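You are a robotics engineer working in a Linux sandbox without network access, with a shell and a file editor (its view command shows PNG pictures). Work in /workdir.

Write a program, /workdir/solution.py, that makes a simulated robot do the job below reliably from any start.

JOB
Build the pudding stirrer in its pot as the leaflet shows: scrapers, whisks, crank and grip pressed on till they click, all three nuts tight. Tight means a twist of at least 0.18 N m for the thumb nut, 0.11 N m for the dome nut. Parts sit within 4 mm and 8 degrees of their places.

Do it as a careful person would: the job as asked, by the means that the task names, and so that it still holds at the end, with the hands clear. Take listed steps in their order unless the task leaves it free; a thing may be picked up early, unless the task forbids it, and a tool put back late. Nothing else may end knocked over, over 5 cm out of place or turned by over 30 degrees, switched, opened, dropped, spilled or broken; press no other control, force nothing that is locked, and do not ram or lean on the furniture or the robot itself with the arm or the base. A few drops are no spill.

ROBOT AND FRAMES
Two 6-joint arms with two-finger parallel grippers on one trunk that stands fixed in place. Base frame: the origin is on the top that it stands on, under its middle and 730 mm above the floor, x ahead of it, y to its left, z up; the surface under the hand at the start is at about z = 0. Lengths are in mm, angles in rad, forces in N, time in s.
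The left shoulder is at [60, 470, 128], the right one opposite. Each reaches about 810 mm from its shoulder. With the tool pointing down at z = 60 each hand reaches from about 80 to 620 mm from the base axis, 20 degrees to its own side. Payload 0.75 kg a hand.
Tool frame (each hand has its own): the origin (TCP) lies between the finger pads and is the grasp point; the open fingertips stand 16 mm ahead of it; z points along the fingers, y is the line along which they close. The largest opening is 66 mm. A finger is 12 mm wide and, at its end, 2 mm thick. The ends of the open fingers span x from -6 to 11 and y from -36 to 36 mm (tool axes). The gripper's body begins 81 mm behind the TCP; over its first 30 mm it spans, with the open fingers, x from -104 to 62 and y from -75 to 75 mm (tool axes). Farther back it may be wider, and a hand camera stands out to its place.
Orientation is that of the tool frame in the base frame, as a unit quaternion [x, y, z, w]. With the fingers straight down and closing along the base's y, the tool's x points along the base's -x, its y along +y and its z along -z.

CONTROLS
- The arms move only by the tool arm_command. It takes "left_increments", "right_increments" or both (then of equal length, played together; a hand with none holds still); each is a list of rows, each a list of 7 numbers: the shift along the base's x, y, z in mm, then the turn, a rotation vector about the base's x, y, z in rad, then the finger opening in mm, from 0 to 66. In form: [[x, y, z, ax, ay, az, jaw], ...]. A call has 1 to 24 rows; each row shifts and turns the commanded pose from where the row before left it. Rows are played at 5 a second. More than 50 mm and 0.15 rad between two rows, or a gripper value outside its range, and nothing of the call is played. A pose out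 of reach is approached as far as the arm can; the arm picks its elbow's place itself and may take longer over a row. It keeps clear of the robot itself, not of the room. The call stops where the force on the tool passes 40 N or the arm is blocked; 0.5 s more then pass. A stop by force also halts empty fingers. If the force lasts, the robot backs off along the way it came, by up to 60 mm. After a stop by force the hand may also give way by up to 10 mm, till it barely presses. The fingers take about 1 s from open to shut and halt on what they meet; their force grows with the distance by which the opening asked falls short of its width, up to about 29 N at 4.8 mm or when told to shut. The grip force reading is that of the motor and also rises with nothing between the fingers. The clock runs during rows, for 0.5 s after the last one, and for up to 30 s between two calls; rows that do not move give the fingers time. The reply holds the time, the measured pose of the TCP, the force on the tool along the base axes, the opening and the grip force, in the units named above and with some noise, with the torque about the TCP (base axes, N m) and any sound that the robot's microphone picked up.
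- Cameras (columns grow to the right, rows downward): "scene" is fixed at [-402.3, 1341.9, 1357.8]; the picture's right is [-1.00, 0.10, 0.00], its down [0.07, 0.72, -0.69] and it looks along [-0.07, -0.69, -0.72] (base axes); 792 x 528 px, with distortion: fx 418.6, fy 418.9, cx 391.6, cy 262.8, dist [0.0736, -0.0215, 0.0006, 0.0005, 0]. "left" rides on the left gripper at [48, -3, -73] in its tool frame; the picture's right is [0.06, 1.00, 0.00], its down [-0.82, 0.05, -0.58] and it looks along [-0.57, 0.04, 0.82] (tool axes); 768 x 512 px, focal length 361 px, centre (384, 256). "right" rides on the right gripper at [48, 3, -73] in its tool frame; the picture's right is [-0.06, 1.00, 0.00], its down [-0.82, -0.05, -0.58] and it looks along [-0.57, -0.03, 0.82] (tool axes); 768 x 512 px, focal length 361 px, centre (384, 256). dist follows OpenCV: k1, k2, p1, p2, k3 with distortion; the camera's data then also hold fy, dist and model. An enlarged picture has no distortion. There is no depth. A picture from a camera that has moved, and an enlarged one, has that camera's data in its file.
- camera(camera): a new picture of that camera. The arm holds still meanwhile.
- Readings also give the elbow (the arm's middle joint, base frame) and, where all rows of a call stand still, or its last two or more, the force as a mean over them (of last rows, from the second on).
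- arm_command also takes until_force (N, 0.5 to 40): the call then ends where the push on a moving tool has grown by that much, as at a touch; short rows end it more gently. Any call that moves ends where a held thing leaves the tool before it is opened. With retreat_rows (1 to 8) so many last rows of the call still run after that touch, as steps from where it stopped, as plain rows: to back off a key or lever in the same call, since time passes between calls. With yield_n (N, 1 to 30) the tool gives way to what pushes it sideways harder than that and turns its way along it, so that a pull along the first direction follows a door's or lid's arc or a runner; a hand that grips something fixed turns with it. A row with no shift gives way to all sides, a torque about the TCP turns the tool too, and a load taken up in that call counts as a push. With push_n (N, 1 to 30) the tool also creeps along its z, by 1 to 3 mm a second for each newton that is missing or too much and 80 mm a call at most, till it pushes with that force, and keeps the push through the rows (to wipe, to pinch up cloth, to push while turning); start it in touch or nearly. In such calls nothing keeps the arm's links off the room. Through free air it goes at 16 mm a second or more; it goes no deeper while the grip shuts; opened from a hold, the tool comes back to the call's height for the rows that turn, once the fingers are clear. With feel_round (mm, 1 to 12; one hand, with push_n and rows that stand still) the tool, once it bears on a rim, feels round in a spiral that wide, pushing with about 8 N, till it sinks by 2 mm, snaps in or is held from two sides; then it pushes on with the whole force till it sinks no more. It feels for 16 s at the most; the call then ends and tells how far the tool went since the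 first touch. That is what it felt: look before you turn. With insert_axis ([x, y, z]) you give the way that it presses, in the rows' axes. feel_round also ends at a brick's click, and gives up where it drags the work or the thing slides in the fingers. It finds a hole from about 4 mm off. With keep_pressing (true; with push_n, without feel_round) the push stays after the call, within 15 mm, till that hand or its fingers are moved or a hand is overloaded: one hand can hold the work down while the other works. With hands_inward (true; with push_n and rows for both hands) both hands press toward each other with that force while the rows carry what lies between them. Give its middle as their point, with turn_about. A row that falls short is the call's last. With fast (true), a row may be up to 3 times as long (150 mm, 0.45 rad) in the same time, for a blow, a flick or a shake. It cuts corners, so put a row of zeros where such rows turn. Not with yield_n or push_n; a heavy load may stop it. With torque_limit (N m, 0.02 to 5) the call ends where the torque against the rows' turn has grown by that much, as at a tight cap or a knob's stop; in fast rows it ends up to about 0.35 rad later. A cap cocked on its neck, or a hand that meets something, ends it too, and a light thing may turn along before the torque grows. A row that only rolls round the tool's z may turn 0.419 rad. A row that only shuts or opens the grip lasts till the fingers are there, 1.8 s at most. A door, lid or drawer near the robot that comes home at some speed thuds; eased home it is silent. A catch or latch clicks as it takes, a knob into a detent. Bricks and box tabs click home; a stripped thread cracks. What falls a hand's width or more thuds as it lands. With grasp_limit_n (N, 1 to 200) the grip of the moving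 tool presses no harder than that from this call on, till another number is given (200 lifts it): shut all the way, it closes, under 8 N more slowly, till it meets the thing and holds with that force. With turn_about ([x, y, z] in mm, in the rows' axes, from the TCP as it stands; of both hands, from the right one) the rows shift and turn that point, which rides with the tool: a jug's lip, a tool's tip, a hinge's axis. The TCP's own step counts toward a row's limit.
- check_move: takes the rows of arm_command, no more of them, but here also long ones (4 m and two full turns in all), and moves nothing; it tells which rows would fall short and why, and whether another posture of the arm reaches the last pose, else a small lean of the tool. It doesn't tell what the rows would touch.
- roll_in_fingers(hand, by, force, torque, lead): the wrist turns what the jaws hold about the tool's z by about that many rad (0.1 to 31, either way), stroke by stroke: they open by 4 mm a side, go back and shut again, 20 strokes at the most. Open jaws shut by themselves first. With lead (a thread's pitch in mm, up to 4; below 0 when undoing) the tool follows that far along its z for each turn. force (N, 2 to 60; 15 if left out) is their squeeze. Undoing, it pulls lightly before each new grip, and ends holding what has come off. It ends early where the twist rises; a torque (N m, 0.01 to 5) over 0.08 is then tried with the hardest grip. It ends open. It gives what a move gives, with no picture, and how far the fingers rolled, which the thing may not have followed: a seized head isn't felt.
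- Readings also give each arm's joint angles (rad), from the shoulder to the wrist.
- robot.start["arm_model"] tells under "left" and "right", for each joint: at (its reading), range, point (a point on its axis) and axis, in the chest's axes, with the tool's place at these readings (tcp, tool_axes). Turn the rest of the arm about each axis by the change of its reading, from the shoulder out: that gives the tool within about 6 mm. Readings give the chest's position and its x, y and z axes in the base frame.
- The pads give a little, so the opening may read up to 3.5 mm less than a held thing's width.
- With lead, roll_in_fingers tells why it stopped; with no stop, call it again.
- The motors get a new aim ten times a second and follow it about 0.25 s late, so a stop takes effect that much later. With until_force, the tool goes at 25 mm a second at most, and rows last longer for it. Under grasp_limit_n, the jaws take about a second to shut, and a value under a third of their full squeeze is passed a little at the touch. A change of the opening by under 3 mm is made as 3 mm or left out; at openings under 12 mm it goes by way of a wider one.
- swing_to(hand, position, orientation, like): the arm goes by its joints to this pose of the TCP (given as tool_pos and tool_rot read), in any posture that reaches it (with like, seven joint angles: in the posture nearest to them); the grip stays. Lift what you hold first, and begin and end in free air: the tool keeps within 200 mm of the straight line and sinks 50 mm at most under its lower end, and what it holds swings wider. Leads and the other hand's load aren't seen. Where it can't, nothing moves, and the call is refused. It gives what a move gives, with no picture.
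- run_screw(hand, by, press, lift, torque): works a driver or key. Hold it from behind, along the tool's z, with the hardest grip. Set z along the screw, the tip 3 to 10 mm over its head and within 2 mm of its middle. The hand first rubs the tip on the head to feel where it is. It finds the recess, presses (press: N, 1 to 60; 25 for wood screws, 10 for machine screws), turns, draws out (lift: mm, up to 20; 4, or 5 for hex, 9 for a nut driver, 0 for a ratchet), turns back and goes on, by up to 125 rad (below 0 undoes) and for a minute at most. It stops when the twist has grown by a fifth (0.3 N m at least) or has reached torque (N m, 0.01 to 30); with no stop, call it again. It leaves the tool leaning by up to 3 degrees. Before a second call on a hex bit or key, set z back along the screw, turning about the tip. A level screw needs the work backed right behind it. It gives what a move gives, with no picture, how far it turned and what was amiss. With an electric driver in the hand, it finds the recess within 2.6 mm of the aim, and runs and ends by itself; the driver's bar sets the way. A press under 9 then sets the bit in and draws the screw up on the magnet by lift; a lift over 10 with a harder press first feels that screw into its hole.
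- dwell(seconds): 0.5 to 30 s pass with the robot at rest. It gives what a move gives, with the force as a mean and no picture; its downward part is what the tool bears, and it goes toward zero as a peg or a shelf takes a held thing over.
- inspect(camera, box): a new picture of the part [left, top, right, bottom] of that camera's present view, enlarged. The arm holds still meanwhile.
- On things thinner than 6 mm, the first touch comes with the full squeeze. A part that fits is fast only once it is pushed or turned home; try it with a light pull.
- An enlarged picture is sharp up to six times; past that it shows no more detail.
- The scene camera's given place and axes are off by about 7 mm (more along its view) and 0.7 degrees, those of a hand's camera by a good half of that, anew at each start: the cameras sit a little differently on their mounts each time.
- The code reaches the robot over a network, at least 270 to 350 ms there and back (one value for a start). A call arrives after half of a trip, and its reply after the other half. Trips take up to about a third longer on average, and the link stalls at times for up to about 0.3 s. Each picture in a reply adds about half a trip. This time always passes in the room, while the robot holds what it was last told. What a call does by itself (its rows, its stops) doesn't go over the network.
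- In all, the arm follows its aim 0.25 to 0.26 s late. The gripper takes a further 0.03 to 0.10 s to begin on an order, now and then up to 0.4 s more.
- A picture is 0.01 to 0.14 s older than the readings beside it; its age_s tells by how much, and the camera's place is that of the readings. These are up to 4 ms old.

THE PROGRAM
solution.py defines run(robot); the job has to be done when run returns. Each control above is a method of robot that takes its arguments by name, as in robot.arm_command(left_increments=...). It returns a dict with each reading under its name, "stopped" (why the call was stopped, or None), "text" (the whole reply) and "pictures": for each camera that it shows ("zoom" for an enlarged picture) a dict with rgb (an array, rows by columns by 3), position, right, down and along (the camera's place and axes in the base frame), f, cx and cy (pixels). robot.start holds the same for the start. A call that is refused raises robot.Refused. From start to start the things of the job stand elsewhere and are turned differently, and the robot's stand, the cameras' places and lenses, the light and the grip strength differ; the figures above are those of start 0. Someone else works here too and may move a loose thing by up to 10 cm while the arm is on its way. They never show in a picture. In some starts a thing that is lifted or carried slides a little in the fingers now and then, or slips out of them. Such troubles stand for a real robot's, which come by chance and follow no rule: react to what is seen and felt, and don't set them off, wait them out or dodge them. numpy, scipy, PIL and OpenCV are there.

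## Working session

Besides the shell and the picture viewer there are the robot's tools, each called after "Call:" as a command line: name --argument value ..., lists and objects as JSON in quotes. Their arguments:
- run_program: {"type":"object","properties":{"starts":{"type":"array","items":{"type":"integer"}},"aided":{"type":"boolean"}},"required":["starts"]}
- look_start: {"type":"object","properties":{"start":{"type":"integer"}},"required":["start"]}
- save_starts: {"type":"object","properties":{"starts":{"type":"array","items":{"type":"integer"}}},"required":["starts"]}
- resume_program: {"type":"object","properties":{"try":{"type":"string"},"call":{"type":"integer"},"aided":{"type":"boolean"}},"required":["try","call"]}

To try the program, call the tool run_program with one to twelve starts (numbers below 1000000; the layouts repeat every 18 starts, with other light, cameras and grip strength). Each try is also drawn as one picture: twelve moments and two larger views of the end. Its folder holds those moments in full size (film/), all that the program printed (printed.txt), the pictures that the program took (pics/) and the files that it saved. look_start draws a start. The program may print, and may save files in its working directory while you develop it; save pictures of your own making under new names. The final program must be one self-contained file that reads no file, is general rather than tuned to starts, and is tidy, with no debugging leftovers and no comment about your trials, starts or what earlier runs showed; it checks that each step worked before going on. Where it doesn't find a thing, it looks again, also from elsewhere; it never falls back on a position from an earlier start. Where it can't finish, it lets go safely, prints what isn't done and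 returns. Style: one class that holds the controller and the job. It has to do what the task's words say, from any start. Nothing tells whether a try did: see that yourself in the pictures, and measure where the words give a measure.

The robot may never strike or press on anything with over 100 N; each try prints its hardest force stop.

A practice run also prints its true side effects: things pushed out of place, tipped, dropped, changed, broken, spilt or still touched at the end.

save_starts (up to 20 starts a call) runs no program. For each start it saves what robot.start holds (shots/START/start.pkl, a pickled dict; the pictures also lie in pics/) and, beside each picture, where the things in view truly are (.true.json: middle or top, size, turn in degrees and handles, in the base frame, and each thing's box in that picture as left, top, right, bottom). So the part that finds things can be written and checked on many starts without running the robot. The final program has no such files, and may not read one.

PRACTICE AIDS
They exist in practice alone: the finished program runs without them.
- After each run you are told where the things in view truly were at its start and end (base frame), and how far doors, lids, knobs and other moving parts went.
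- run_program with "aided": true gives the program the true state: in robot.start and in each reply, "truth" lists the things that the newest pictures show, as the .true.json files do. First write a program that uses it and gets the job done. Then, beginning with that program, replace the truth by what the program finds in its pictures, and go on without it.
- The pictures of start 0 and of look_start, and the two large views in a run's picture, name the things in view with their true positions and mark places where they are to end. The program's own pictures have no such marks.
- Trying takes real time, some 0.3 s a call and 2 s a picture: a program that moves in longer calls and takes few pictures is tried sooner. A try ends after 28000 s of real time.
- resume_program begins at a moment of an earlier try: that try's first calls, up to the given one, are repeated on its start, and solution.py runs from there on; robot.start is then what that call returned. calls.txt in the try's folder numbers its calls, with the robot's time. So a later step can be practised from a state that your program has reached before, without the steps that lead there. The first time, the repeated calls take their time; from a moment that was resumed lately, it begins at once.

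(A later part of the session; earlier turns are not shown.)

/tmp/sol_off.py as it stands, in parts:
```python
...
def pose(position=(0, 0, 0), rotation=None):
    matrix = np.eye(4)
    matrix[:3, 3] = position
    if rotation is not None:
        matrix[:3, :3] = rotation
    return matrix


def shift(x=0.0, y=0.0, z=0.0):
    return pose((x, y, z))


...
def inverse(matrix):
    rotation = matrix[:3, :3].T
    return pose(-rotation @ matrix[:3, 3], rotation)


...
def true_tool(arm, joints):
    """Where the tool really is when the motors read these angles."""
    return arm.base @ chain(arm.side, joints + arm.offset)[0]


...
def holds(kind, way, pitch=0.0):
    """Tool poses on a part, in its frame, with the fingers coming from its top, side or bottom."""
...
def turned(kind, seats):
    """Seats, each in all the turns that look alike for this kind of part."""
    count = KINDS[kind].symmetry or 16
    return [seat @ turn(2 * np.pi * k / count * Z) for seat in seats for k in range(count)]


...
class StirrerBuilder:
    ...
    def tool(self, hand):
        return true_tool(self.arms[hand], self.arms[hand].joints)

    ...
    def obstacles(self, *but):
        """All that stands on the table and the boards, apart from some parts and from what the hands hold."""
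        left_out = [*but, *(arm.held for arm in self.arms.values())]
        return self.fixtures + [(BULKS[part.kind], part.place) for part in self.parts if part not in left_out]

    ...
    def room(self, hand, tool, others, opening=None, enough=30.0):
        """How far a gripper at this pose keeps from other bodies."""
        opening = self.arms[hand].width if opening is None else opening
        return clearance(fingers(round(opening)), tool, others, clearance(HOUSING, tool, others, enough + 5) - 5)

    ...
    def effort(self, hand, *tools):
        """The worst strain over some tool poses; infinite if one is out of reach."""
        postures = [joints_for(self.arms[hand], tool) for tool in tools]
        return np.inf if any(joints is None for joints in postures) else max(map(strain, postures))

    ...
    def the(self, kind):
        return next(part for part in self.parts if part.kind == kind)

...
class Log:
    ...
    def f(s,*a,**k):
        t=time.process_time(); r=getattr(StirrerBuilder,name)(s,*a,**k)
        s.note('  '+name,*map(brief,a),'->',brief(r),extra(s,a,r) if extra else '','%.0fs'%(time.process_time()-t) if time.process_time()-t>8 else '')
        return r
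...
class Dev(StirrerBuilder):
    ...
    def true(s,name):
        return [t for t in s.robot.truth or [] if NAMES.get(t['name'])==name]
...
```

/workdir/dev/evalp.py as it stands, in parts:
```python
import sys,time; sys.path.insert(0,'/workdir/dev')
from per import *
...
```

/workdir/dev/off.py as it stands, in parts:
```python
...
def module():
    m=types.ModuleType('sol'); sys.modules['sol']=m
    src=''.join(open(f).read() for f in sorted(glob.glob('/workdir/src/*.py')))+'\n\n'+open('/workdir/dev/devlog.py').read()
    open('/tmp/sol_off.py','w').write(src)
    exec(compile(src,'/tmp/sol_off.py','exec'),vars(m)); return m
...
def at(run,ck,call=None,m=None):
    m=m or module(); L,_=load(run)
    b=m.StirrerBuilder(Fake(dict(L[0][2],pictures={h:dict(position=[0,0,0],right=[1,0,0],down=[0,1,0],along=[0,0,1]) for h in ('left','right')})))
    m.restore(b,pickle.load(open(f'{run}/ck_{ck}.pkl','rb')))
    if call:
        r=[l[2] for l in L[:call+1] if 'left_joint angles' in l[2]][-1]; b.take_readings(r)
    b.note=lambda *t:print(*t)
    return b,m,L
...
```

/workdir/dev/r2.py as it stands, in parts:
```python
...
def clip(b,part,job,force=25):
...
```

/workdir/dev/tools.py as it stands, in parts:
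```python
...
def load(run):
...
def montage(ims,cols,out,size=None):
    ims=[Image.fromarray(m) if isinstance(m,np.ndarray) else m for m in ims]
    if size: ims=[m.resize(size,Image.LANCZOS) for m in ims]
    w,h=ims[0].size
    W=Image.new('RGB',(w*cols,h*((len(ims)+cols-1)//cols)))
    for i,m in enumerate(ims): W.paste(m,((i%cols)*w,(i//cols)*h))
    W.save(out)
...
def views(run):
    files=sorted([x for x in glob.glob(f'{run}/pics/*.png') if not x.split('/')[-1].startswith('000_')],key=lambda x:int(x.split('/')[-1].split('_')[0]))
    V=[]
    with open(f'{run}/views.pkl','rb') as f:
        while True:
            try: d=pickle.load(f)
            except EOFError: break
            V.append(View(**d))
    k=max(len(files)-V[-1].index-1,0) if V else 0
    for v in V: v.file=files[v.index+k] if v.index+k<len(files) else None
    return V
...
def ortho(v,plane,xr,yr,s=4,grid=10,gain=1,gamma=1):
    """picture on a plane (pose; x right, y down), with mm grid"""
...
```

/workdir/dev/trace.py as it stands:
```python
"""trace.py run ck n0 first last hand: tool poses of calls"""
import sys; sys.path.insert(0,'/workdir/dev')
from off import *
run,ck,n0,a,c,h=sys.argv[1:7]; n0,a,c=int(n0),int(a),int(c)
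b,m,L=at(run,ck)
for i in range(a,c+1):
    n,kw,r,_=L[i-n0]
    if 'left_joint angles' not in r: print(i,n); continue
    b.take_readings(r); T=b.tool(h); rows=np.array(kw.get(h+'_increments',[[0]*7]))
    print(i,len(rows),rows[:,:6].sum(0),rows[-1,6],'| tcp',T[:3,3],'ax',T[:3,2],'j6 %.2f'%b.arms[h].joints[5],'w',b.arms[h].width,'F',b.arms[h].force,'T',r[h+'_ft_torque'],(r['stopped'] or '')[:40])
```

```bash
cd /workdir && cat > dev/show.py <<'E'
"""show.py run out cols i j k ...: montage of the program's pictures"""
import sys; sys.path.insert(0,'/workdir/dev')
from tools import *
run,out,cols=sys.argv[1:4]; V={v.index:v for v in views(run)}
ims=[]
for i in map(int,sys.argv[4:]):
    im=V[i].rgb; im=(np.clip(im/max(np.percentile(im,99),60),0,1)**0.7*255).astype(np.uint8); im=cv2.resize(im,(512,341),interpolation=cv2.INTER_AREA); cv2.putText(im,str(i),(5,20),0,.7,(0,255,255),2); ims.append(im)
montage(ims,int(cols),out)
E
python3 dev/show.py runs/039_start6 pics/m1.png 3 91 92 93 94 95 99 103 105 106; grep -n "" runs/039_start6/out.txt | sed -n '107,135p' | cut -c1-200; python3 - <<'E'
import json
T=json.load(open('/workdir/shots/6/pics/000_scene.true.json'))['things']
print([t for t in T if 'scraper' in t['name']])
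E
```

```text
107:[292 710s]     fit scraper [105] 0.46 at [225.95 -72.2   93.35] d [1.39 0.25 1.08] r [-0.7  1.  -1.7] tilt 3.3 yaw 97.5
108:[292 710s]     fit scraper [105] 0.46 at [226.03 -72.26  93.54] d [-0.99  0.24  1.36] r [ -0.7 -10.5  -1.5] tilt 3.1 yaw 97.3
109:[292 710s]     fit scraper [105] 0.36 at [225.97 -61.41  94.81] d [-0.24 -0.58  0.25] r [-0.4 -1.3  0.5] tilt 12.7 yaw 94.4
110:[292 710s]     fit scraper [105] 0.61 at [225.7  -70.69  87.44] d [ 1.16 -0.11  1.99] r [-0.9 -1.6 -0.2] tilt 3.5 yaw 95.8
111:[292 710s]     fit scraper [105] 0.43 at [228.17 -81.02  89.42] d [ 2.79 -0.7   1.  ] r [0.7 0.3 0.2] tilt 12.3 yaw 96.0
112:[292 710s]     fit scraper [105] 0.47 at [225.73 -66.35  89.78] d [ 3.01 -0.19 -0.02] r [-0.3  2.2 -0.5] tilt 9.3 yaw 95.5
113:[292 710s]     fit scraper [105] 0.59 at [225.59 -70.53  86.2 ] d [ 0.57 -0.16 -1.78] r [-1.  -0.8 -0.2] tilt 3.4 yaw 95.8
114:[292 710s]     fit scraper [105] 0.36 at [226.59 -81.01  87.18] d [ 1.12 -0.14 -1.31] r [-1.   3.6  0.9] tilt 15.8 yaw 96.0
115:[292 710s]     fit scraper [105] 0.47 at [225.84 -67.17  87.43] d [ 2.41 -0.33 -2.86] r [-0.3  5.3 -0.2] tilt 6.4 yaw 95.5
116:[295 717s]   settle right T[230.7 -63.3 94.5] [ 6.27  0.32 58.15] -> 0.29  
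117:[296 717s]     fit scraper [106] 0.58 at [228.93 -68.49  36.45] d [-0.15  0.07  0.39] r [-0.2  0.2  0.3] tilt 0.5 yaw 95.4
118:[297 720s]   lower right T[230.5 -70.6 10.5] -> 25.79 [-0.25  1.12 25.79] ['stopped in row 4 (right hand): the force on the tool changed by as much as '] 
119:[298 737s]   feel_home right T[230.5 -70.6 10.5] 25 -> 25.36 [ 0.9   5.78 25.36] ['the right tool went since the first touch: [0.1, 2.5, -0.4]'] 
120:[298 737s] TROUBLE the scraper has missed its peg ['put_on', 'clip_on']
121:[302 748s]   lower right T[ 130. -150.  0.] 6.00 -> 5.57 [ 1.18 -0.97  5.57] ['stopped in row 2 (right hand): the force on the tool changed by as much as '] 
122:[304 751s]   set_down right right -> None  
123:[305 755s]   draw_back -> None  
124:[312 774s]     fit paddle [107, 108, 109] 0.44 at [224.84  -9.74   5.01] d [ 0.2   1.26 -0.57] r [-0.1 -0.2 -0. ] tilt 0.2 yaw -84.3
125:[318 791s]     fit scraper [110, 111, 112] 0.58 at [ 129.74 -153.07    3.46] d [-1.43 -2.17 -2.1 ] r [ 0.2  0.  -0.6] tilt 0.2 yaw 89.3
126:[318 791s]     fit scraper [110, 111, 112] 0.58 at [ 129.76 -153.07    3.46] d [-0.01  0.01  0.  ] r [-0. -0. -0.] tilt 0.2 yaw 89.5
127:[318 791s]   choose_grasp scraper . -> (right,T[ 130. -146.5  53.4],33.30) lean 11 
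128:[320 797s]     fit scraper [113] 0.81 at [ 129.55 -153.85    5.08] d [-0.12 -0.79  1.62] r [0.  0.1 0. ] tilt 0.4 yaw 89.3
129:[323 803s]   settle right T[ 130. -146.5  53.4] [ 4.5  0.  11. ] -> 0.89  
130:[324 804s]   take_hold right scraper -> None w 12.4 span 13.3 
131:[326 807s]     fit scraper [114] 0.71 at [ 129.09 -152.94   27.85] d [ 2.83  0.32 -0.8 ] r [ 0.3 -0.3  0.9] tilt 0.7 yaw 88.5
132:[326 807s]   fetch scraper . -> (right,T[60. 0. 5.]) lean 12 
133:[328 812s]     fit paddle [115] 0.52 at [224.95 -10.11   5.23] d [ 0.26 -0.34  0.22] r [-0.   0.1 -0. ] tilt 0.3 yaw -84.3
134:[329 812s]     fit scraper [116] 0.65 at [229.92 -67.69  85.85] d [ 0.68  0.05 -0.88] r [ 0.2 -0.2 -0.2] tilt 0.4 yaw 96.2
135:[335 826s]   settle right T[230.6 -60.1 83.9] [-0.96  0.1  48.7 ] -> 0.15  
[{'name': 'pot scraper', 'centre': [318.0, 350.0, 13.0], 'size': [30.0, 13.0, 55.0], 'yaw': 90.0, 'tilt': 90, 'foot_top_z': [0.0, 25.0], 'box': [135, 360, 152, 370]}, {'name': 'pot scraper', 'centre': [230.0, 125.0, 17.0], 'size': [30.0, 13.0, 55.0], 'yaw': -44.0, 'tilt': 90, 'foot_top_z': [10.0, 23.0], 'box': [176, 305, 193, 319]}]
```

View /workdir/pics/m1.png

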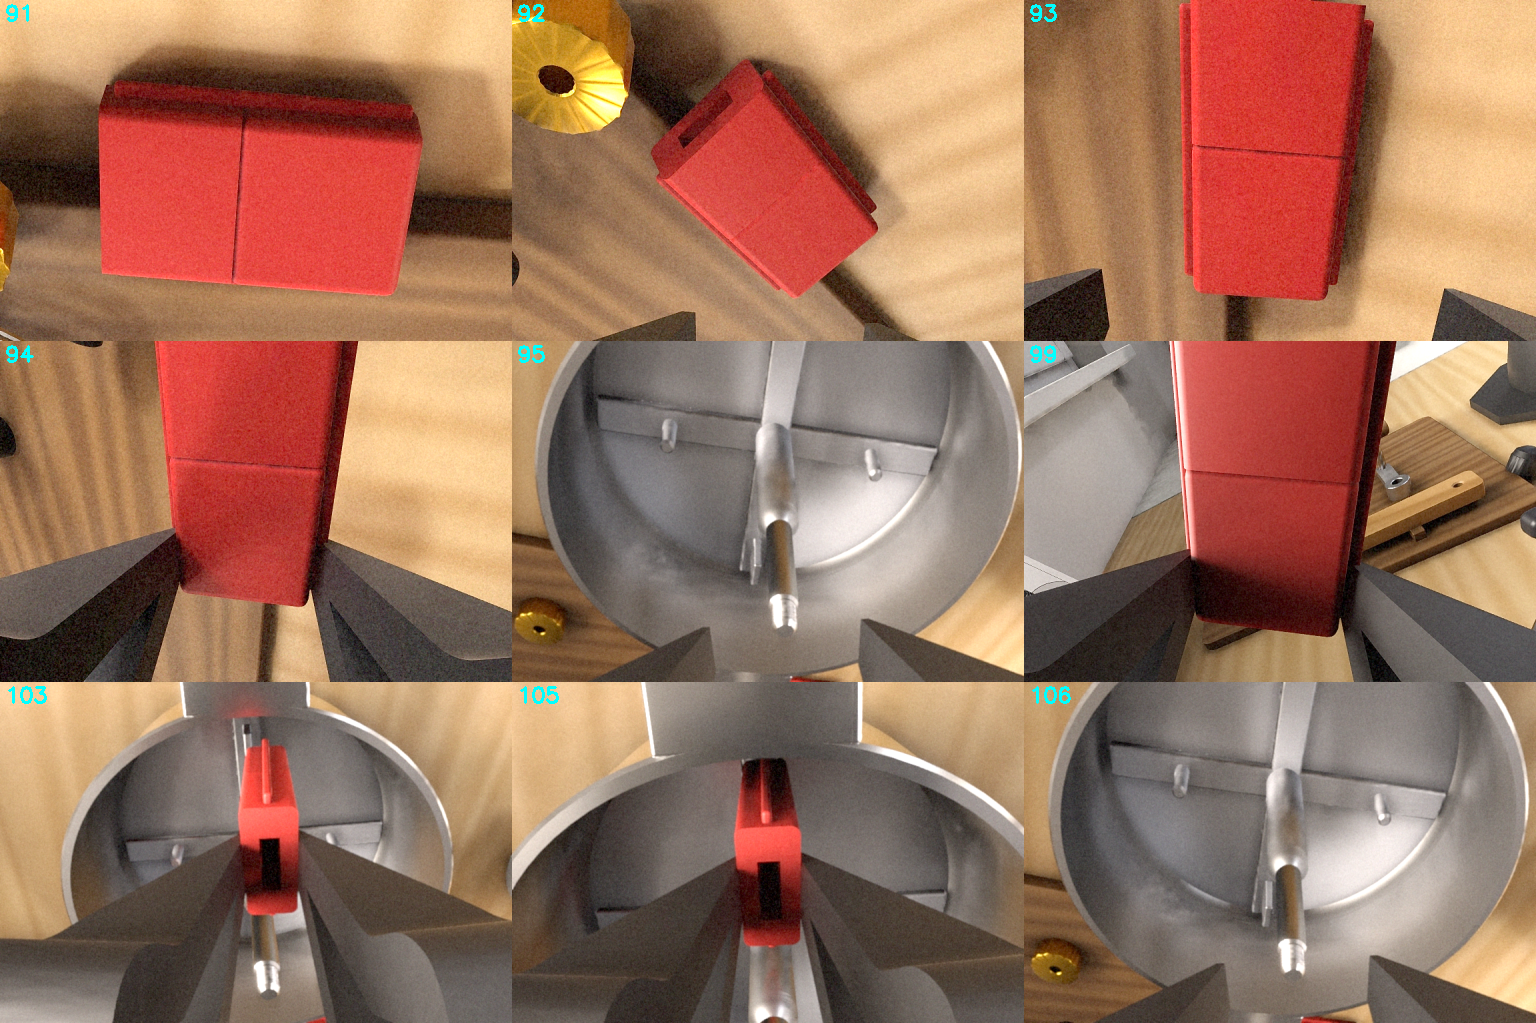

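```bash
cd /workdir && python3 - <<'E'
p='dev/tools.py'; s=open(p).read()
s=s.replace("""    V=[]
    with open(f'{run}/views.pkl','rb') as f:""","""    while files and 'scene' in files[-1]: files.pop()
    V=[]
    with open(f'{run}/views.pkl','rb') as f:""")
open(p,'w').write(s)
E
ls runs/039_start2/pics | tail -3; python3 dev/show.py runs/039_start2 pics/m1.png 3 100 101 102 103 104 105;  python3 dev/trace.py runs/039_start2 s3 0 273 286 left | cut -c1-200; python3 dev/trace.py runs/039_start5 s0 0 148 155 right | cut -c1-200
```

```text
982_zoom.png
990_zoom.json
990_zoom.png
273 16 [-96.49  12.15 -73.84   0.81   0.29  -1.55] 0.0 | tcp [251.39  34.36 145.94] ax [-0.03  0.01 -1.  ] j6 -0.48 w 12.2 F [ 1.3 -1.3  3.6] T [0.21, 0.0, 0.02] 
274 inspect
275 inspect
276 6 [ -0.3   -0.19 -45.91  -0.01  -0.03  -0.01] 0.0 | tcp [250.64  34.38  99.08] ax [ 0.  0. -1.] j6 -0.47 w 12.2 F [ 0.6 -1.4  3.2] T [0.15, 0.16, 0.06] 
277 6 [  1.56  -0.47 -11.27   0.    -0.     0.  ] 0.0 | tcp [251.69  33.9   87.22] ax [ 0. -0. -1.] j6 -0.47 w 12.2 F [ 0.6 -1.   3.5] T [0.15, 0.13, 0.01] 
278 inspect
279 6 [-0.41 -0.93 -0.76 -0.06  0.02 -0.01] 0.0 | tcp [251.37  33.17  87.47] ax [-0.01 -0.06 -1.  ] j6 -0.50 w 12.2 F [ 0.9 -1.4  4.3] T [0.16, 0.18, 0.02] 
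280 inspect
281 6 [-0.32  0.76 -0.71 -0.09  0.02 -0.01] 0.0 | tcp [251.49  33.54  86.82] ax [-0.03 -0.15 -0.99] j6 -0.55 w 12.2 F [ 1.1 -1.9  2.9] T [0.13, 0.13, -0.02] 
282 inspect
283 7 [ -0.54   1.07 -26.1    0.04  -0.02  -0.  ] 0.0 | tcp [250.01  36.21  84.85] ax [-0.02 -0.13 -0.99] j6 -0.54 w 12.2 F [-3.   7.2 -0.2] T [-0.14, -0.14, -0.05] stopped in row 4 (left hand): the f
284 7 [  0.07   0.02 -31.69   0.04  -0.01  -0.  ] 0.0 | tcp [248.2   38.56  84.44] ax [-0.02 -0.1  -0.99] j6 -0.53 w 12.2 F [-2.8  8.4  0.5] T [-0.18, -0.03, 0.02] stopped in row 3 (left hand): the fo
285 6 [0. 0. 0. 0. 0. 0.] 0.0 | tcp [246.46  32.41  60.52] ax [-0.03 -0.14 -0.99] j6 -0.54 w 12.2 F [0.3 0.8 0.3] T [-0.17, -0.02, 0.03] stopped in row 6 (left hand): it sank an
286 22 [ 25.59 370.03 206.93   0.03   0.16   1.34] 0.0 | tcp [270.78 398.49 273.94] ax [ 0.01  0.01 -1.  ] j6 0.02 w 12.2 F [ 0.3 -0.3  2.6] T [-0.02, -0.07, -0.01] 
148 10 [  24.39 -166.32   56.94    0.09   -0.01    0.69] 66.0 | tcp [ 370.45 -326.42  326.09] ax [-0.   -0.04 -1.  ] j6 -1.37 w 66.0 F [7.7 4.3 6. ] T [0.02, 0.08, -0.03] 
149 camera
150 5 [ 78.23 -24.52 -41.33   0.17   0.06   0.06] 66.0 | tcp [ 443.81 -353.92  288.45] ax [-0.05  0.13 -0.99] j6 -1.61 w 66.0 F [-8.  -2.1 -4.5] T [-0.1, 0.13, -0.01] 
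151 camera
152 8 [103.63 -28.19   7.82   0.14  -0.04  -0.72] 66.0 | tcp [ 549.63 -382.65  298.14] ax [ 0.11  0.25 -0.96] j6 -0.99 w 66.0 F [-12.5  -1.1  -8.8] T [-0.03, -0.19, -0.06] 
153 camera
154 9 [  93.9    -0.36 -181.93    0.32   -0.09    0.1 ] 66.0 | tcp [ 628.62 -379.72  155.29] ax [ 0.15  0.5  -0.86] j6 -1.32 w 66.0 F [-8.8  0.6 -4.2] T [0.12, -0.2, -0.11] stopped in row 8 (right han
155 17 [-357.87  -27.34  122.93   -0.52    0.34   -0.93] 66.0 | tcp [ 271.5  -399.18  281.72] ax [ 0.01 -0.02 -1.  ] j6 0.03 w 66.0 F [5.1 2.  2.3] T [0.14, -0.19, 0.06] 
```

View /workdir/pics/m1.png

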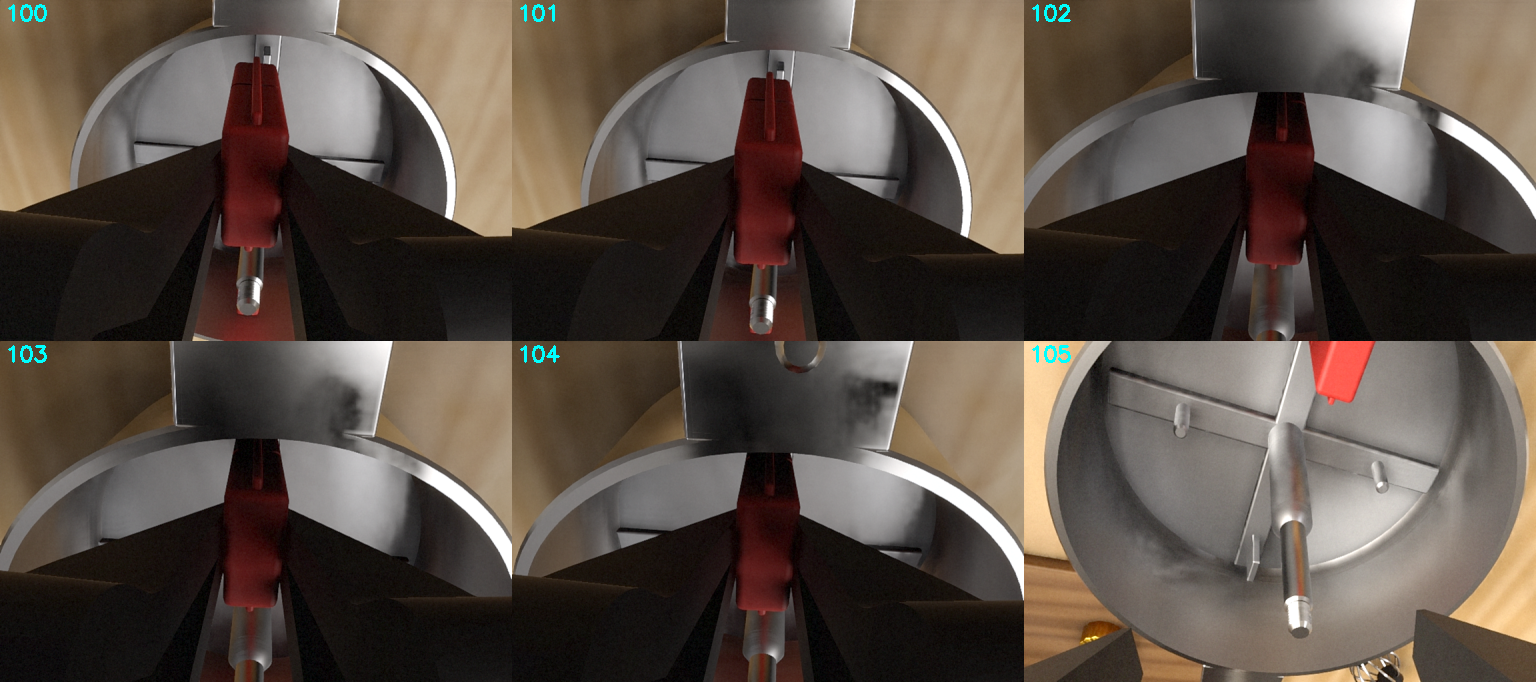

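```bash
cd /workdir && python3 - <<'E'
import sys; sys.path.insert(0,'/workdir/dev')
from tools import *
V=views('runs/039_start5')
for v in V:
    if 100<v.call<160: print(v.index,v.call,v.hand,v.tool[:3,3].round(),v.f.__round__())
E
ls runs/039_start5/film; grep -E "^ *(15[2-5])" runs/039_start5/calls.txt | cut -c1-200
```

```text
47 101 right [ 504. -122.  152.] 1446
48 104 left [410. 100. 309.] 361
49 106 left [437. 109. 269.] 361
50 109 right [ 470. -241.  298.] 361
51 111 right [ 452. -178.  277.] 361
52 113 right [ 391. -146.  250.] 361
53 115 right [ 308. -148.  150.] 1402
54 117 right [ 278. -229.  136.] 1360
55 119 right [ 389. -241.  126.] 1360
56 122 left [337. 110. 129.] 1402
57 124 left [439.  87. 151.] 1402
58 127 left [333.  17. 133.] 1850
59 130 right [ 392. -277.  144.] 1360
60 132 right [ 463. -301.  132.] 1322
61 135 right [ 412. -240.  155.] 1322
62 138 left [397. 185. 283.] 361
63 140 left [445. 155. 296.] 361
64 142 left [270.  71. 332.] 361
65 145 right [ 270. -135.  302.] 361
66 147 right [ 341. -162.  273.] 361
67 149 right [ 372. -325.  326.] 361
68 151 right [ 445. -353.  288.] 361
69 153 right [ 551. -382.  298.] 361
70 157 right [ 606. -357.  113.] 1542
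71 159 right [ 653. -385.  121.] 1779
00_0s.png
01_51s.png
02_99s.png
03_172s.png
04_317s.png
05_492s.png
06_685s.png
07_939s.png
08_1155s.png
09_1424s.png
10_1664s.png
11_1909s.png
152 355.2 s arm_command
153 355.6 s camera
154 361.5 s arm_command
155 365.8 s arm_command
```

View /workdir/runs/039_start5/pics/000_scene.png

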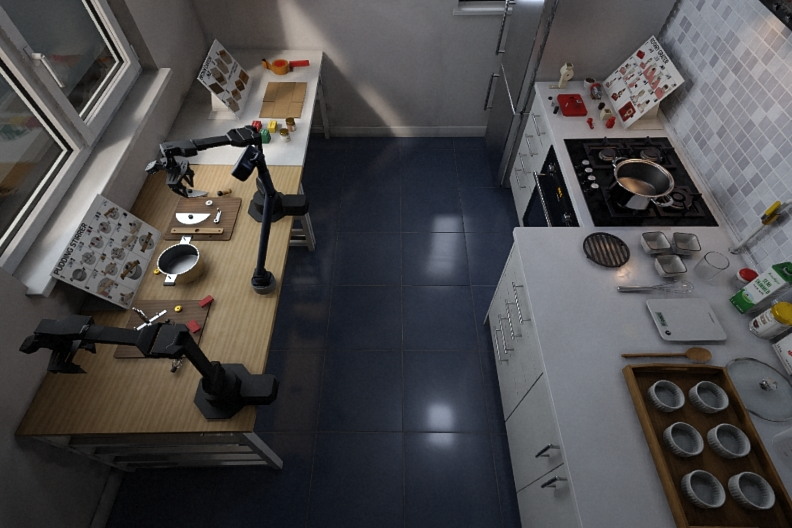

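```bash
cd /workdir && grep -n "" runs/039_start9/out.txt | sed -n '/STEP 2/,/STEP 4/p' | cut -c1-190 | grep -v " fit " ; python3 - <<'E'
import json,glob,numpy as np
P=[]
for s in range(18):
    T=json.load(open(f'/workdir/shots/{s}/pics/000_scene.true.json'))['things']
    P+=[t['centre'] for t in T if 'leaflet' not in t['name'] and 'board' not in t['name']]
P=np.array(P); print(P.min(0),P.max(0))
print(set(t['name'] for t in T))
E
python3 dev/show.py runs/039_start5 pics/m1.png 3 0 1 5 69 70 71
```

```text
38:[167 396s] === STEP 2 scraper
42:[180 426s]   choose_grasp scraper . -> (left,T[241.6 275.9 28.8],54.00) lean 1 
44:[185 437s]   settle left T[241.6 275.9 28.8] [ 4.5  0.  11. ] -> 0.78  
45:[186 438s]   take_hold left scraper -> None w 29.4 span 34.0 
47:[188 440s]   plan_hand_over left . -> (T[360.  0. 190.],T[ 4.5 0. 51. ],31)  
50:[196 456s]   settle right T[371. -27.9 206.5] [ 4.5  0.  11. ] -> 0.45  
51:[197 458s]   take_hold right scraper -> None w 12.2 span 13.3 
53:[206 475s]   lower right T[370. -50.  0.] 6.00 -> 2.77 [-0.76 -1.74  2.77] ['stopped in row 1 (right hand): the force on the tool changed by as much as '] 
54:[208 478s]   set_down right right -> None  
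57:[214 491s]   choose_grasp scraper . -> (right,T[374. -52.  51.8],33.30) lean 0 
59:[218 500s]   settle right T[374. -52.  51.8] [ 4.5  0.  11. ] -> 0.55  
60:[219 501s]   take_hold right scraper -> None w 12.2 span 13.3 
62:[225 511s]   lower right T[370. -50.  0.] 6.00 -> 0.89 [-2.28 -2.44  0.89] ['stopped in row 2 (right hand): the force on the tool changed by as much as '] 
63:[227 514s]   set_down right right -> None  
66:[233 526s]   choose_grasp scraper . -> (right,T[373. -52.3 51.8],33.30) lean 0 
68:[238 538s]   settle right T[373. -52.3 51.8] [ 4.5  0.  11. ] -> 0.57  
69:[239 539s]   take_hold right scraper -> None w 12.2 span 13.3 
71:[241 541s]   fetch scraper . -> (right,T[60. 0. 5.]) lean 0 
74:[250 560s]   settle right T[225.6 -66.9 86.2] [ 4.66  0.57 49.79] -> 0.51  
76:[253 565s]   lower right T[224.8 -71.9 10.4] -> 4.02 [-0.35 -0.94  4.02] ['stopped in row 2 (right hand): the force on the tool changed by as much as '] 
77:[260 574s]   push right True [([-2.0, -5.0, 2.0], [0.3, 0.5, -1.5]), ([-1.0, -4.0, 5.0], [0.3, 0.7, -1.7]), ([-2.0, -6.0, 8.0], [0.4, 0.8, -1.8]), ([1.0, 3.0, 15.0], [0.4, 0.8, -2.0]), ([
78:[260 574s]   clip_on right . T[224.8 -71.9 10.4] -> None True [-0.33 -0.59  1.4 ] [] 
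79:[262 577s] done 94s real, cpu 47
80:[262 577s] CHECKPOINT s3 call 262
81:[262 577s] === STEP 3 scraper
85:[277 613s]   choose_grasp scraper . -> (left,T[238.9 469.7 21.4],54.00) lean 13 
87:[286 632s]   settle left T[238.9 469.7 21.4] [ 4.5  0.  11. ] -> 1.60  
88:[287 633s]   take_hold left scraper -> None w 28.8 span 34.0 
90:[289 636s] TROUBLE the scraper cannot be passed on ['put_on', 'fetch', 'hand_over', 'plan_hand_over']
91:[290 641s]   draw_back -> None  
93:[299 669s] TROUBLE the scraper cannot be passed on ['put_on', 'fetch', 'hand_over', 'plan_hand_over']
94:[303 678s]   lower left T[371.1 355.1 16.7] 6.00 -> 1.04 [ 0.37 -2.01  1.04] ['stopped in row 2 (left hand): the force on the tool changed by as much as w'] 
95:[305 681s]   set_down left left -> None  
96:[306 684s]   draw_back -> None  
100:[322 729s]   choose_grasp scraper . -> (left,T[397.7 380.7 28.9],54.00) lean 1 
102:[327 739s]   settle left T[397.7 380.7 28.9] [ 4.5  0.  11. ] -> 0.49  
103:[328 740s]   take_hold left scraper -> None w 29.4 span 34.0 
105:[330 742s]   plan_hand_over left . -> (T[360.  0. 190.],T[ 6.6 0. 49.9],31)  
108:[338 759s]   settle right T[372. -33.5 200.3] [ 4.5  0.  11. ] -> 0.65  
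109:[339 761s]   take_hold right scraper -> None w 12.2 span 13.3 
111:[344 769s]   fetch scraper . -> (right,T[-60.  0.  5.]) lean 12 
114:[356 794s]   settle right T[231.9 39.7 86. ] [-2.17  0.49 50.18] -> 0.40  
116:[360 800s]   lower right T[232.5 47.8 10.4] -> 2.28 [-0.71 -1.53  2.28] ['stopped in row 2 (right hand): the force on the tool changed by as much as '] 
117:[368 811s]   push right True [([-1.0, -6.0, 2.0], [-0.4, -0.7, 0.2]), ([-2.0, -4.0, 4.0], [-0.4, -0.7, 0.1]), ([-1.0, -2.0, 7.0], [-0.4, -0.8, -0.0]), ([0.0, 1.0, 10.0], [-0.5, -0.6, -0.
118:[368 811s]   clip_on right . T[232.5 47.8 10.4] -> None True [-1.51 -3.14  0.83] [] 
119:[370 814s] done 112s real, cpu 53
120:[370 814s] CHECKPOINT s4 call 370
121:[370 814s] === STEP 4 whisk
[ 115. -583.    7.] [631. 582.  71.]
{'thumb nut', 'stirrer crank', 'dome nut', 'wooden grip', 'stirrer paddle', 'shaft bush', 'wooden bridge', 'whisk cage', 'stirring pot', 'bridge board', 'half lid', 'pot scraper'}
```

View /workdir/pics/m1.png

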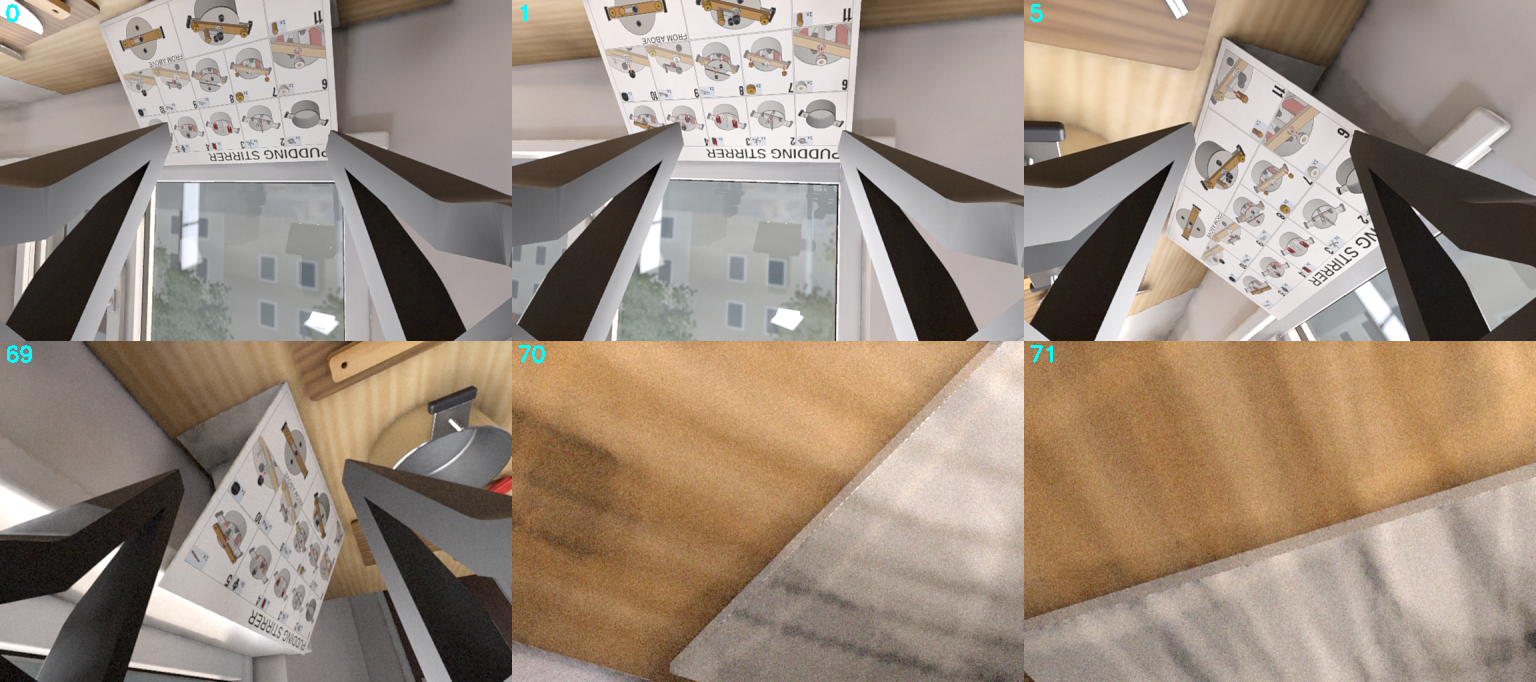

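```bash
cd /workdir && python3 - <<'E'
import json,glob,numpy as np,sys
sys.path.insert(0,'/workdir/dev')
from off import *
for s in range(18):
    T=json.load(open(f'/workdir/shots/{s}/pics/000_scene.true.json'))['things']
    print(s,[(t['name'],t['centre']) for t in T if 'leaflet' not in t['name'] and t['centre'][0]>500],end='; ')
m=module(); b,m,L=at('runs/039_start5','s0',m=m)
V=views('runs/039_start5')
for v in V[:26]:
    a=b.arms[v.hand]; v.pose=m.true_tool(a,v.joints)@a.mount
ims=[]
for x in (680,700,720,740):
  row=[]
  for i in (5,69,8):
    v=V[i]; pl=m.pose((x,0,0),np.array([[0,-1,0],[0,0,-1],[1,0,0]]).T)
    row.append(ortho(v,pl,(-300,500),(-400,20),0.6,100))
  ims+=row
montage(ims,3,'pics/m1.png')
E
```

```text
0 []; 1 [('wooden grip', [631.0, -236.0, 12.0])]; 2 []; 3 []; 4 []; 5 []; 6 []; 7 []; 8 [('half lid', [515.0, -477.0, 22.0])]; 9 [('half lid', [507.0, -418.0, 22.0])]; 10 []; 11 []; 12 []; 13 []; 14 []; 15 []; 16 [('half lid', [507.0, -325.0, 23.0])]; 17 []; 
```

View /workdir/pics/m1.png

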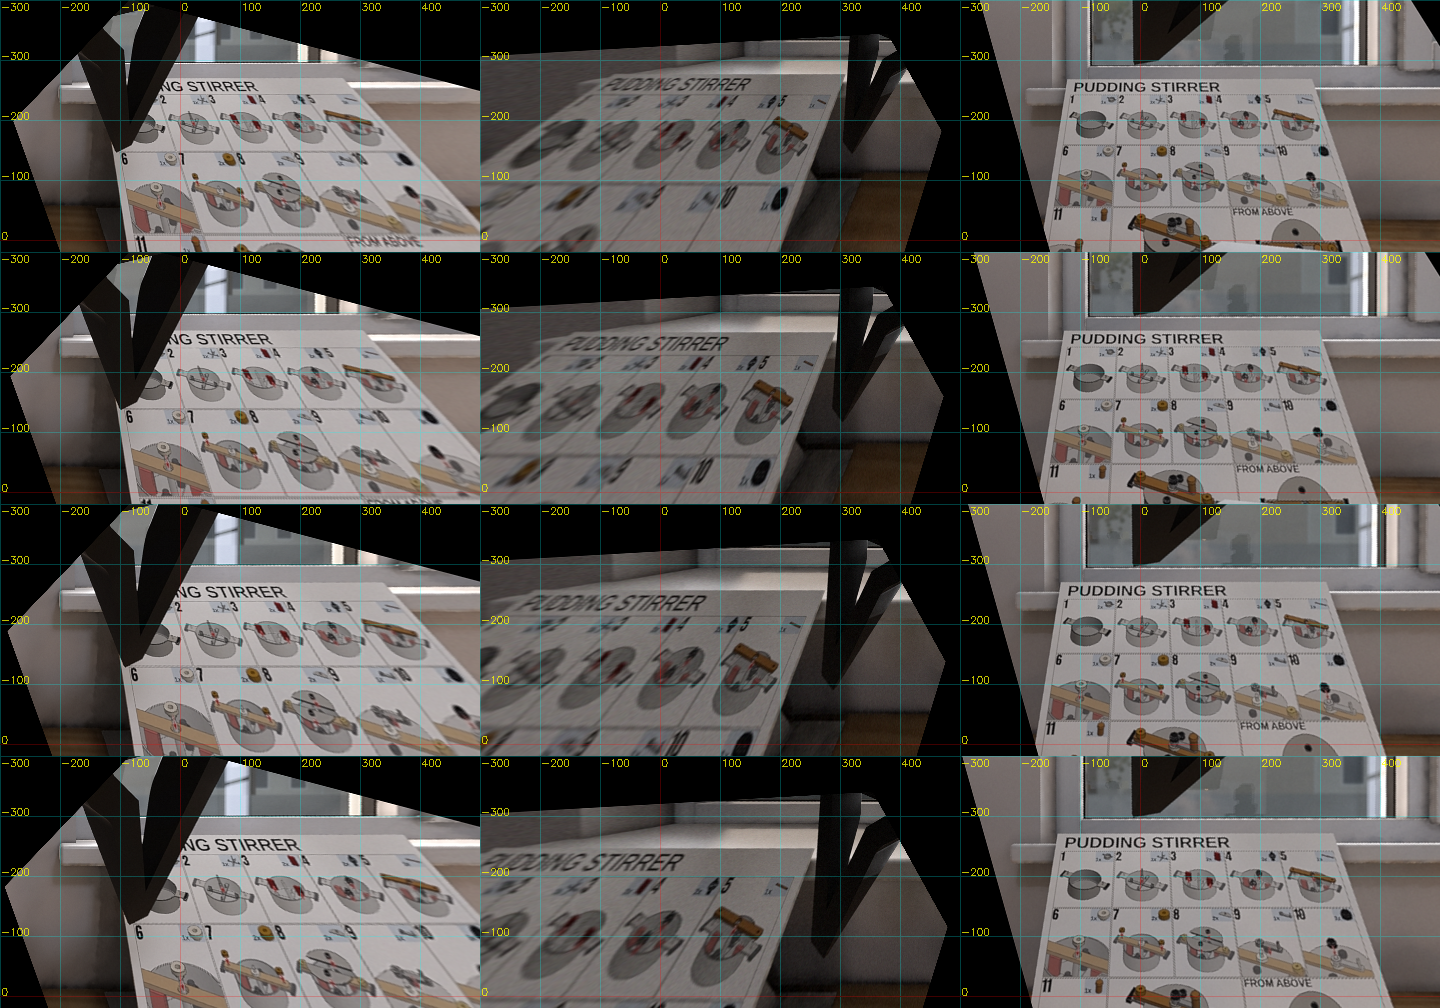

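```bash
cd /workdir && sed -n '39,76p' runs/039_start9/out.txt | grep " fit " | cut -c1-170; sed -n '82,90p' runs/039_start9/out.txt | cut -c1-170; grep "fit pot\|fit paddle" runs/039_start9/out.txt | head -12 | cut -c1-170; python3 - <<'E'
import sys; sys.path.insert(0,'/workdir/dev')
from off import *
b,m,L=at('runs/039_start9','s2'); np=m.np
pad=b.the('paddle'); pot=b.the('pot'); print(pot.place[:3,3],pad.place[:3,3])
part=b.the('scraper')
for pitch in m.PITCHES:
  g=m.holds('scraper','top',pitch)[0]; hold=m.inverse(g)
  out=[]
  for seat in m.turned("scraper", [m.shift(m.TANG * end, 0, 5) for end in m.ENDS]):
    tool=pad.place@seat@g
    out.append((round(b.room('right',tool,b.obstacles(part),21),1),[round(b.effort(h,tool,m.shift(z=78)@tool),1) for h in m.HANDS]))
  print(pitch,str(out).replace('np.float64',''))
E
```

```text
[173 409s]     fit paddle [64, 65, 66] 0.59 at [228.52 -11.99   5.33] d [ 0.   -0.15 -0.04] r [-0.1 -0.2  0.1] tilt 0.1 yaw -93.6
[180 426s]     fit scraper [67, 68, 69] 0.60 at [224.18 279.02  18.31] d [0.2  0.68 0.54] r [-2.   3.3  0.3] tilt 90.2 yaw 79.4
[180 426s]     fit scraper [67, 68, 69] 0.64 at [224.37 279.11  17.83] d [-0.    0.    0.01] r [0. 0. 0.] tilt 90.2 yaw 79.1
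[182 431s]     fit scraper [70] 0.68 at [224.4  278.95  17.52] d [ 0.01 -0.22 -0.17] r [-0.5 -0.2 -0.1] tilt 90.0 yaw 79.0
[188 440s]     fit scraper [71] 0.84 at [225.86 280.3   39.03] d [-1.78  0.22 -0.29] r [-0.5  0.3 -0.7] tilt 90.6 yaw 79.6
[190 446s]     fit scraper [72] 0.74 at [367.75   1.32 163.11] d [-0.12 -0.02  0.11] r [0.4 0.  0.4] tilt 37.2 yaw 44.2
[193 450s]     fit scraper [73, 74] 0.78 at [368.39  -0.35 163.4 ] d [-0.52 -0.45  0.75] r [ 0.1 -0.7 -0.1] tilt 36.5 yaw 44.2
[201 461s]     fit scraper [75, 76] 0.77 at [369.33  -1.39 163.02] d [-0.1   0.64 -0.85] r [-0.3 -0.2 -0.8] tilt 36.8 yaw 44.9
[214 491s]     fit scraper [77, 78, 79] 0.78 at [369.32 -51.97   0.8 ] d [-0.1  -0.34 -1.96] r [ 0.2 -0.4 -0.8] tilt 0.2 yaw 0.1
[214 491s]     fit scraper [77, 78, 79] 0.78 at [369.37 -51.97   0.79] d [0. 0. 0.] r [-0. -0.  0.] tilt 0.2 yaw 0.1
[216 496s]     fit scraper [80] 0.92 at [368.76 -52.15   0.93] d [-0.63 -0.15  0.13] r [-0.1 -0.1 -0.2] tilt 0.1 yaw -0.1
[221 504s]     fit scraper [81] 0.88 at [368.92 -51.06  21.96] d [ 0.76  0.29 -0.13] r [ 0.6 -0.3 -0.4] tilt 0.7 yaw 0.1
[233 526s]     fit scraper [82, 83, 84] 0.79 at [368.27 -52.27   0.79] d [ 0.44  0.05 -0.1 ] r [ 0.2 -0.2  0.2] tilt 0.2 yaw 0.4
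[233 526s]     fit scraper [82, 83, 84] 0.79 at [368.27 -52.27   0.79] d [-0.04 -0.04 -0.01] r [-0.  -0.2 -0.1] tilt 0.2 yaw 0.4
[235 532s]     fit scraper [85] 0.90 at [367.79 -52.27   0.85] d [-0.56  0.03  0.06] r [-0.  -0.2 -0.1] tilt 0.1 yaw 0.2
[241 541s]     fit scraper [86] 0.84 at [367.87 -51.95  21.09] d [ 0.7   0.45 -0.06] r [-0.1 -0.3 -0.3] tilt 0.6 yaw 0.6
[244 548s]     fit paddle [87] 0.69 at [228.08 -11.11   5.12] d [-0.17  0.86 -0.21] r [ 0.   0.3 -0. ] tilt 0.3 yaw -93.6
[245 548s]     fit scraper [88] 0.84 at [226.29 -70.96  95.84] d [0.   0.02 0.04] r [-0.1 -0.  -0.3] tilt 2.3 yaw 87.2
[251 560s]     fit scraper [89] 0.73 at [226.36 -73.04  37.35] d [ 0.44 -0.06 -0.27] r [0.3 0.4 0.2] tilt 0.6 yaw 86.4
[269 592s]     fit group [90, 91, 92] 0.57 at [229.6  -12.39   5.34] d [ 1.22 -0.45  0.  ] r [0.  0.1 0.7] tilt 0.2 yaw -92.9
[277 613s]     fit scraper [93, 94, 95] 0.60 at [242.83 450.23  12.19] d [-0.27 -0.36  4.14] r [-4.3  0.7 -0.3] tilt 91.9 yaw -168.7
[277 613s]     fit scraper [93, 94, 95] 0.61 at [242.83 450.2   12.29] d [ 0.   -0.03  0.05] r [-0.  0. -0.] tilt 91.9 yaw -168.7
[277 613s]   choose_grasp scraper . -> (left,T[238.9 469.7 21.4],54.00) lean 13 
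[279 617s]     fit scraper [96] 0.77 at [243.21 450.7   10.35] d [ 0.29  0.46 -1.1 ] r [1.5 0.6 0.2] tilt 90.3 yaw -168.5
[286 632s]   settle left T[238.9 469.7 21.4] [ 4.5  0.  11. ] -> 1.60  
[287 633s]   take_hold left scraper -> None w 28.8 span 34.0 
[289 636s]     fit scraper [97] 0.58 at [247.11 451.5   49.36] d [-1.66  0.29  2.39] r [-0.2 -3.1 -1.4] tilt 88.6 yaw -167.6
[289 636s] TROUBLE the scraper cannot be passed on ['put_on', 'fetch', 'hand_over', 'plan_hand_over']
[100 241s]     fit pot [42, 43, 44] 0.64 at [404.12   6.25   1.86] d [-1.57  0.28  1.86] r [-0.2  0.1 -0. ] tilt 0.2 yaw -91.0
[102 245s]     fit pot [45] 0.76 at [403.84   6.96   1.29] d [-0.13  0.48 -0.56] r [0.3 0.2 0.2] tilt 0.3 yaw -90.8
[117 281s]     fit pot [46, 47, 48] 0.74 at [226.56 -11.72   1.96] d [ 0.34 -3.66  0.1 ] r [ 0.2 -0.  -2.5] tilt 0.1 yaw -93.5
[123 294s]     fit pot [49, 50, 51] 0.71 at [226.66 -11.7    2.05] d [ 0.18 -0.02  0.09] r [ 0.   0.1 -0. ] tilt 0.2 yaw -93.6
[131 316s]     fit paddle [52, 53, 54] 0.58 at [438.6 288.5  10.1] d [-0.69  0.2   0.66] r [ 0.1  0.1 -0.2] tilt 0.3 yaw 134.3
[131 316s]     fit paddle [52, 53, 54] 0.58 at [438.6  288.51  10.08] d [ 0. -0. -0.] r [0. 0. 0.] tilt 0.3 yaw 134.3
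[134 326s]     fit paddle [55] 0.58 at [438.73 288.72   9.79] d [ 0.07 -0.01 -0.3 ] r [ 0.2 -0.1  0. ] tilt 0.2 yaw -45.7
[139 333s]     fit paddle [56] 0.66 at [438.33 288.44  31.63] d [-1.08  0.07  0.46] r [ 0.4  0.5 -0. ] tilt 0.3 yaw -45.5
[141 338s]     fit pot [57] 0.65 at [226.23 -11.89   1.87] d [-0.47  0.17 -0.18] r [-0.4 -0.  -0. ] tilt 0.4 yaw -93.6
[142 338s]     fit paddle [58] 0.58 at [227.27 -15.76 113.52] d [-0.13 -0.06  0.19] r [0.  0.2 0. ] tilt 0.2 yaw -94.0
[146 344s]     fit paddle [59] 0.59 at [228.1  -13.03  90.28] d [ 0.06 -0.05 -0.09] r [-0.  -0.1 -0. ] tilt 0.6 yaw -93.4
[149 351s]     fit paddle [60] 0.55 at [225.22 -10.37  24.97] d [-0.1   0.09  0.39] r [-0.1 -0.1  0. ] tilt 0.4 yaw -93.6
[226.66 -11.7    2.05] [228.33 -11.75   5.37]
0 [((-3.6), [inf, (2.3)]), ((-0.5), [(4.6), (0.0)]), ((-1.0), [(0.0), (3.4)]), ((-3.9), [(1.5), (1.1)])]
0.2 [((-11.2), [(0.1), (2.7)]), ((-6.3), [inf, (0.0)]), ((-6.4), [(0.0), inf]), ((-11.3), [(1.8), (0.0)])]
-0.2 [((-8.8), [inf, (1.9)]), ((4.1), [(1.8), (0.0)]), ((3.8), [(0.0), (2.6)]), ((-8.9), [(1.0), inf])]
0.45 [((-13.5), [(0.0), (2.8)]), ((-9.1), [inf, (0.0)]), ((-9.3), [(0.0), inf]), ((-13.6), [(2.0), (0.0)])]
-0.45 [((-9.1), [inf, (1.0)]), ((-8.1), [(1.1), (0.0)]), ((-8.1), [(0.7), (1.9)]), ((-9.3), [(0.3), inf])]
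```

```bash
cd /workdir && cat > /tmp/fz.py <<'E'
import sys,re; sys.path.insert(0,'/workdir/dev')
from tools import *
for run in sorted(glob.glob('runs/039_*'))+['runs/038_start0','runs/038_start1','runs/038_start3']:
    L,_=load(run); out=[]
    for l in open(run+'/out.txt'):
        g=re.match(r'\[(\d+) \d+s\]\s+settle (\w+) T\[ *(\S+) +(\S+) +(\S+) *\]',l)
        if g:
            n=int(g[1]); r=L[n][2]; out.append((r[g[2]+'_wrist_force'][2],n,g[2],float(g[3]),float(g[4]),float(g[5])))
    f=np.array([o[0] for o in out]); print(run,len(f),np.percentile(f,[0,10,50,90,100]),[o for o in out if o[0]>8.5])
E
python3 /tmp/fz.py | cut -c1-420
```

```text
runs/039_start10 62 [1.1  2.31 3.4  3.9  4.9 ] []
runs/039_start11 58 [0.   2.2  2.9  3.93 7.7 ] []
runs/039_start2 68 [-0.5   2.    3.1   3.83  8.2 ] []
runs/039_start5 39 [1.1  2.08 3.4  5.42 9.2 ] [(9.2, 270, 'left', 239.1, 101.9, 28.6), (8.7, 672, 'left', 337.4, 132.2, 29.7)]
runs/039_start6 14 [-0.9   1.12  3.25 13.39 27.6 ] [(27.6, 261, 'left', 342.0, 353.6, 27.6), (9.5, 295, 'right', 230.7, -63.3, 94.5), (10.8, 335, 'right', 230.6, -60.1, 83.9), (14.5, 360, 'right', 230.6, -60.4, 85.8)]
runs/039_start7 10 [-1.2   1.68  3.25 14.14 33.4 ] [(12.0, 255, 'left', 168.9, 330.7, 20.3), (33.4, 282, 'left', 160.9, 328.6, 19.3)]
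runs/039_start8 9 [1.2  1.44 2.2  4.7  9.9 ] [(9.9, 238, 'left', 275.2, 168.4, 30.4)]
runs/039_start9 64 [ 1.    2.8   3.4   5.66 19.  ] [(19.0, 185, 'left', 241.6, 275.9, 28.8), (11.0, 327, 'left', 397.7, 380.7, 28.9), (13.6, 739, 'left', 199.6, 245.6, 18.9)]
runs/038_start0 59 [0.   2.08 3.1  4.1  4.5 ] []
runs/038_start1 53 [0.3 2.1 3.1 3.9 4.4] []
runs/038_start3 52 [-0.4   1.55  3.05  4.58 11.4 ] [(8.9, 268, 'left', 476.3, 51.1, 17.9), (11.4, 517, 'right', 219.6, -8.0, 122.4)]
```

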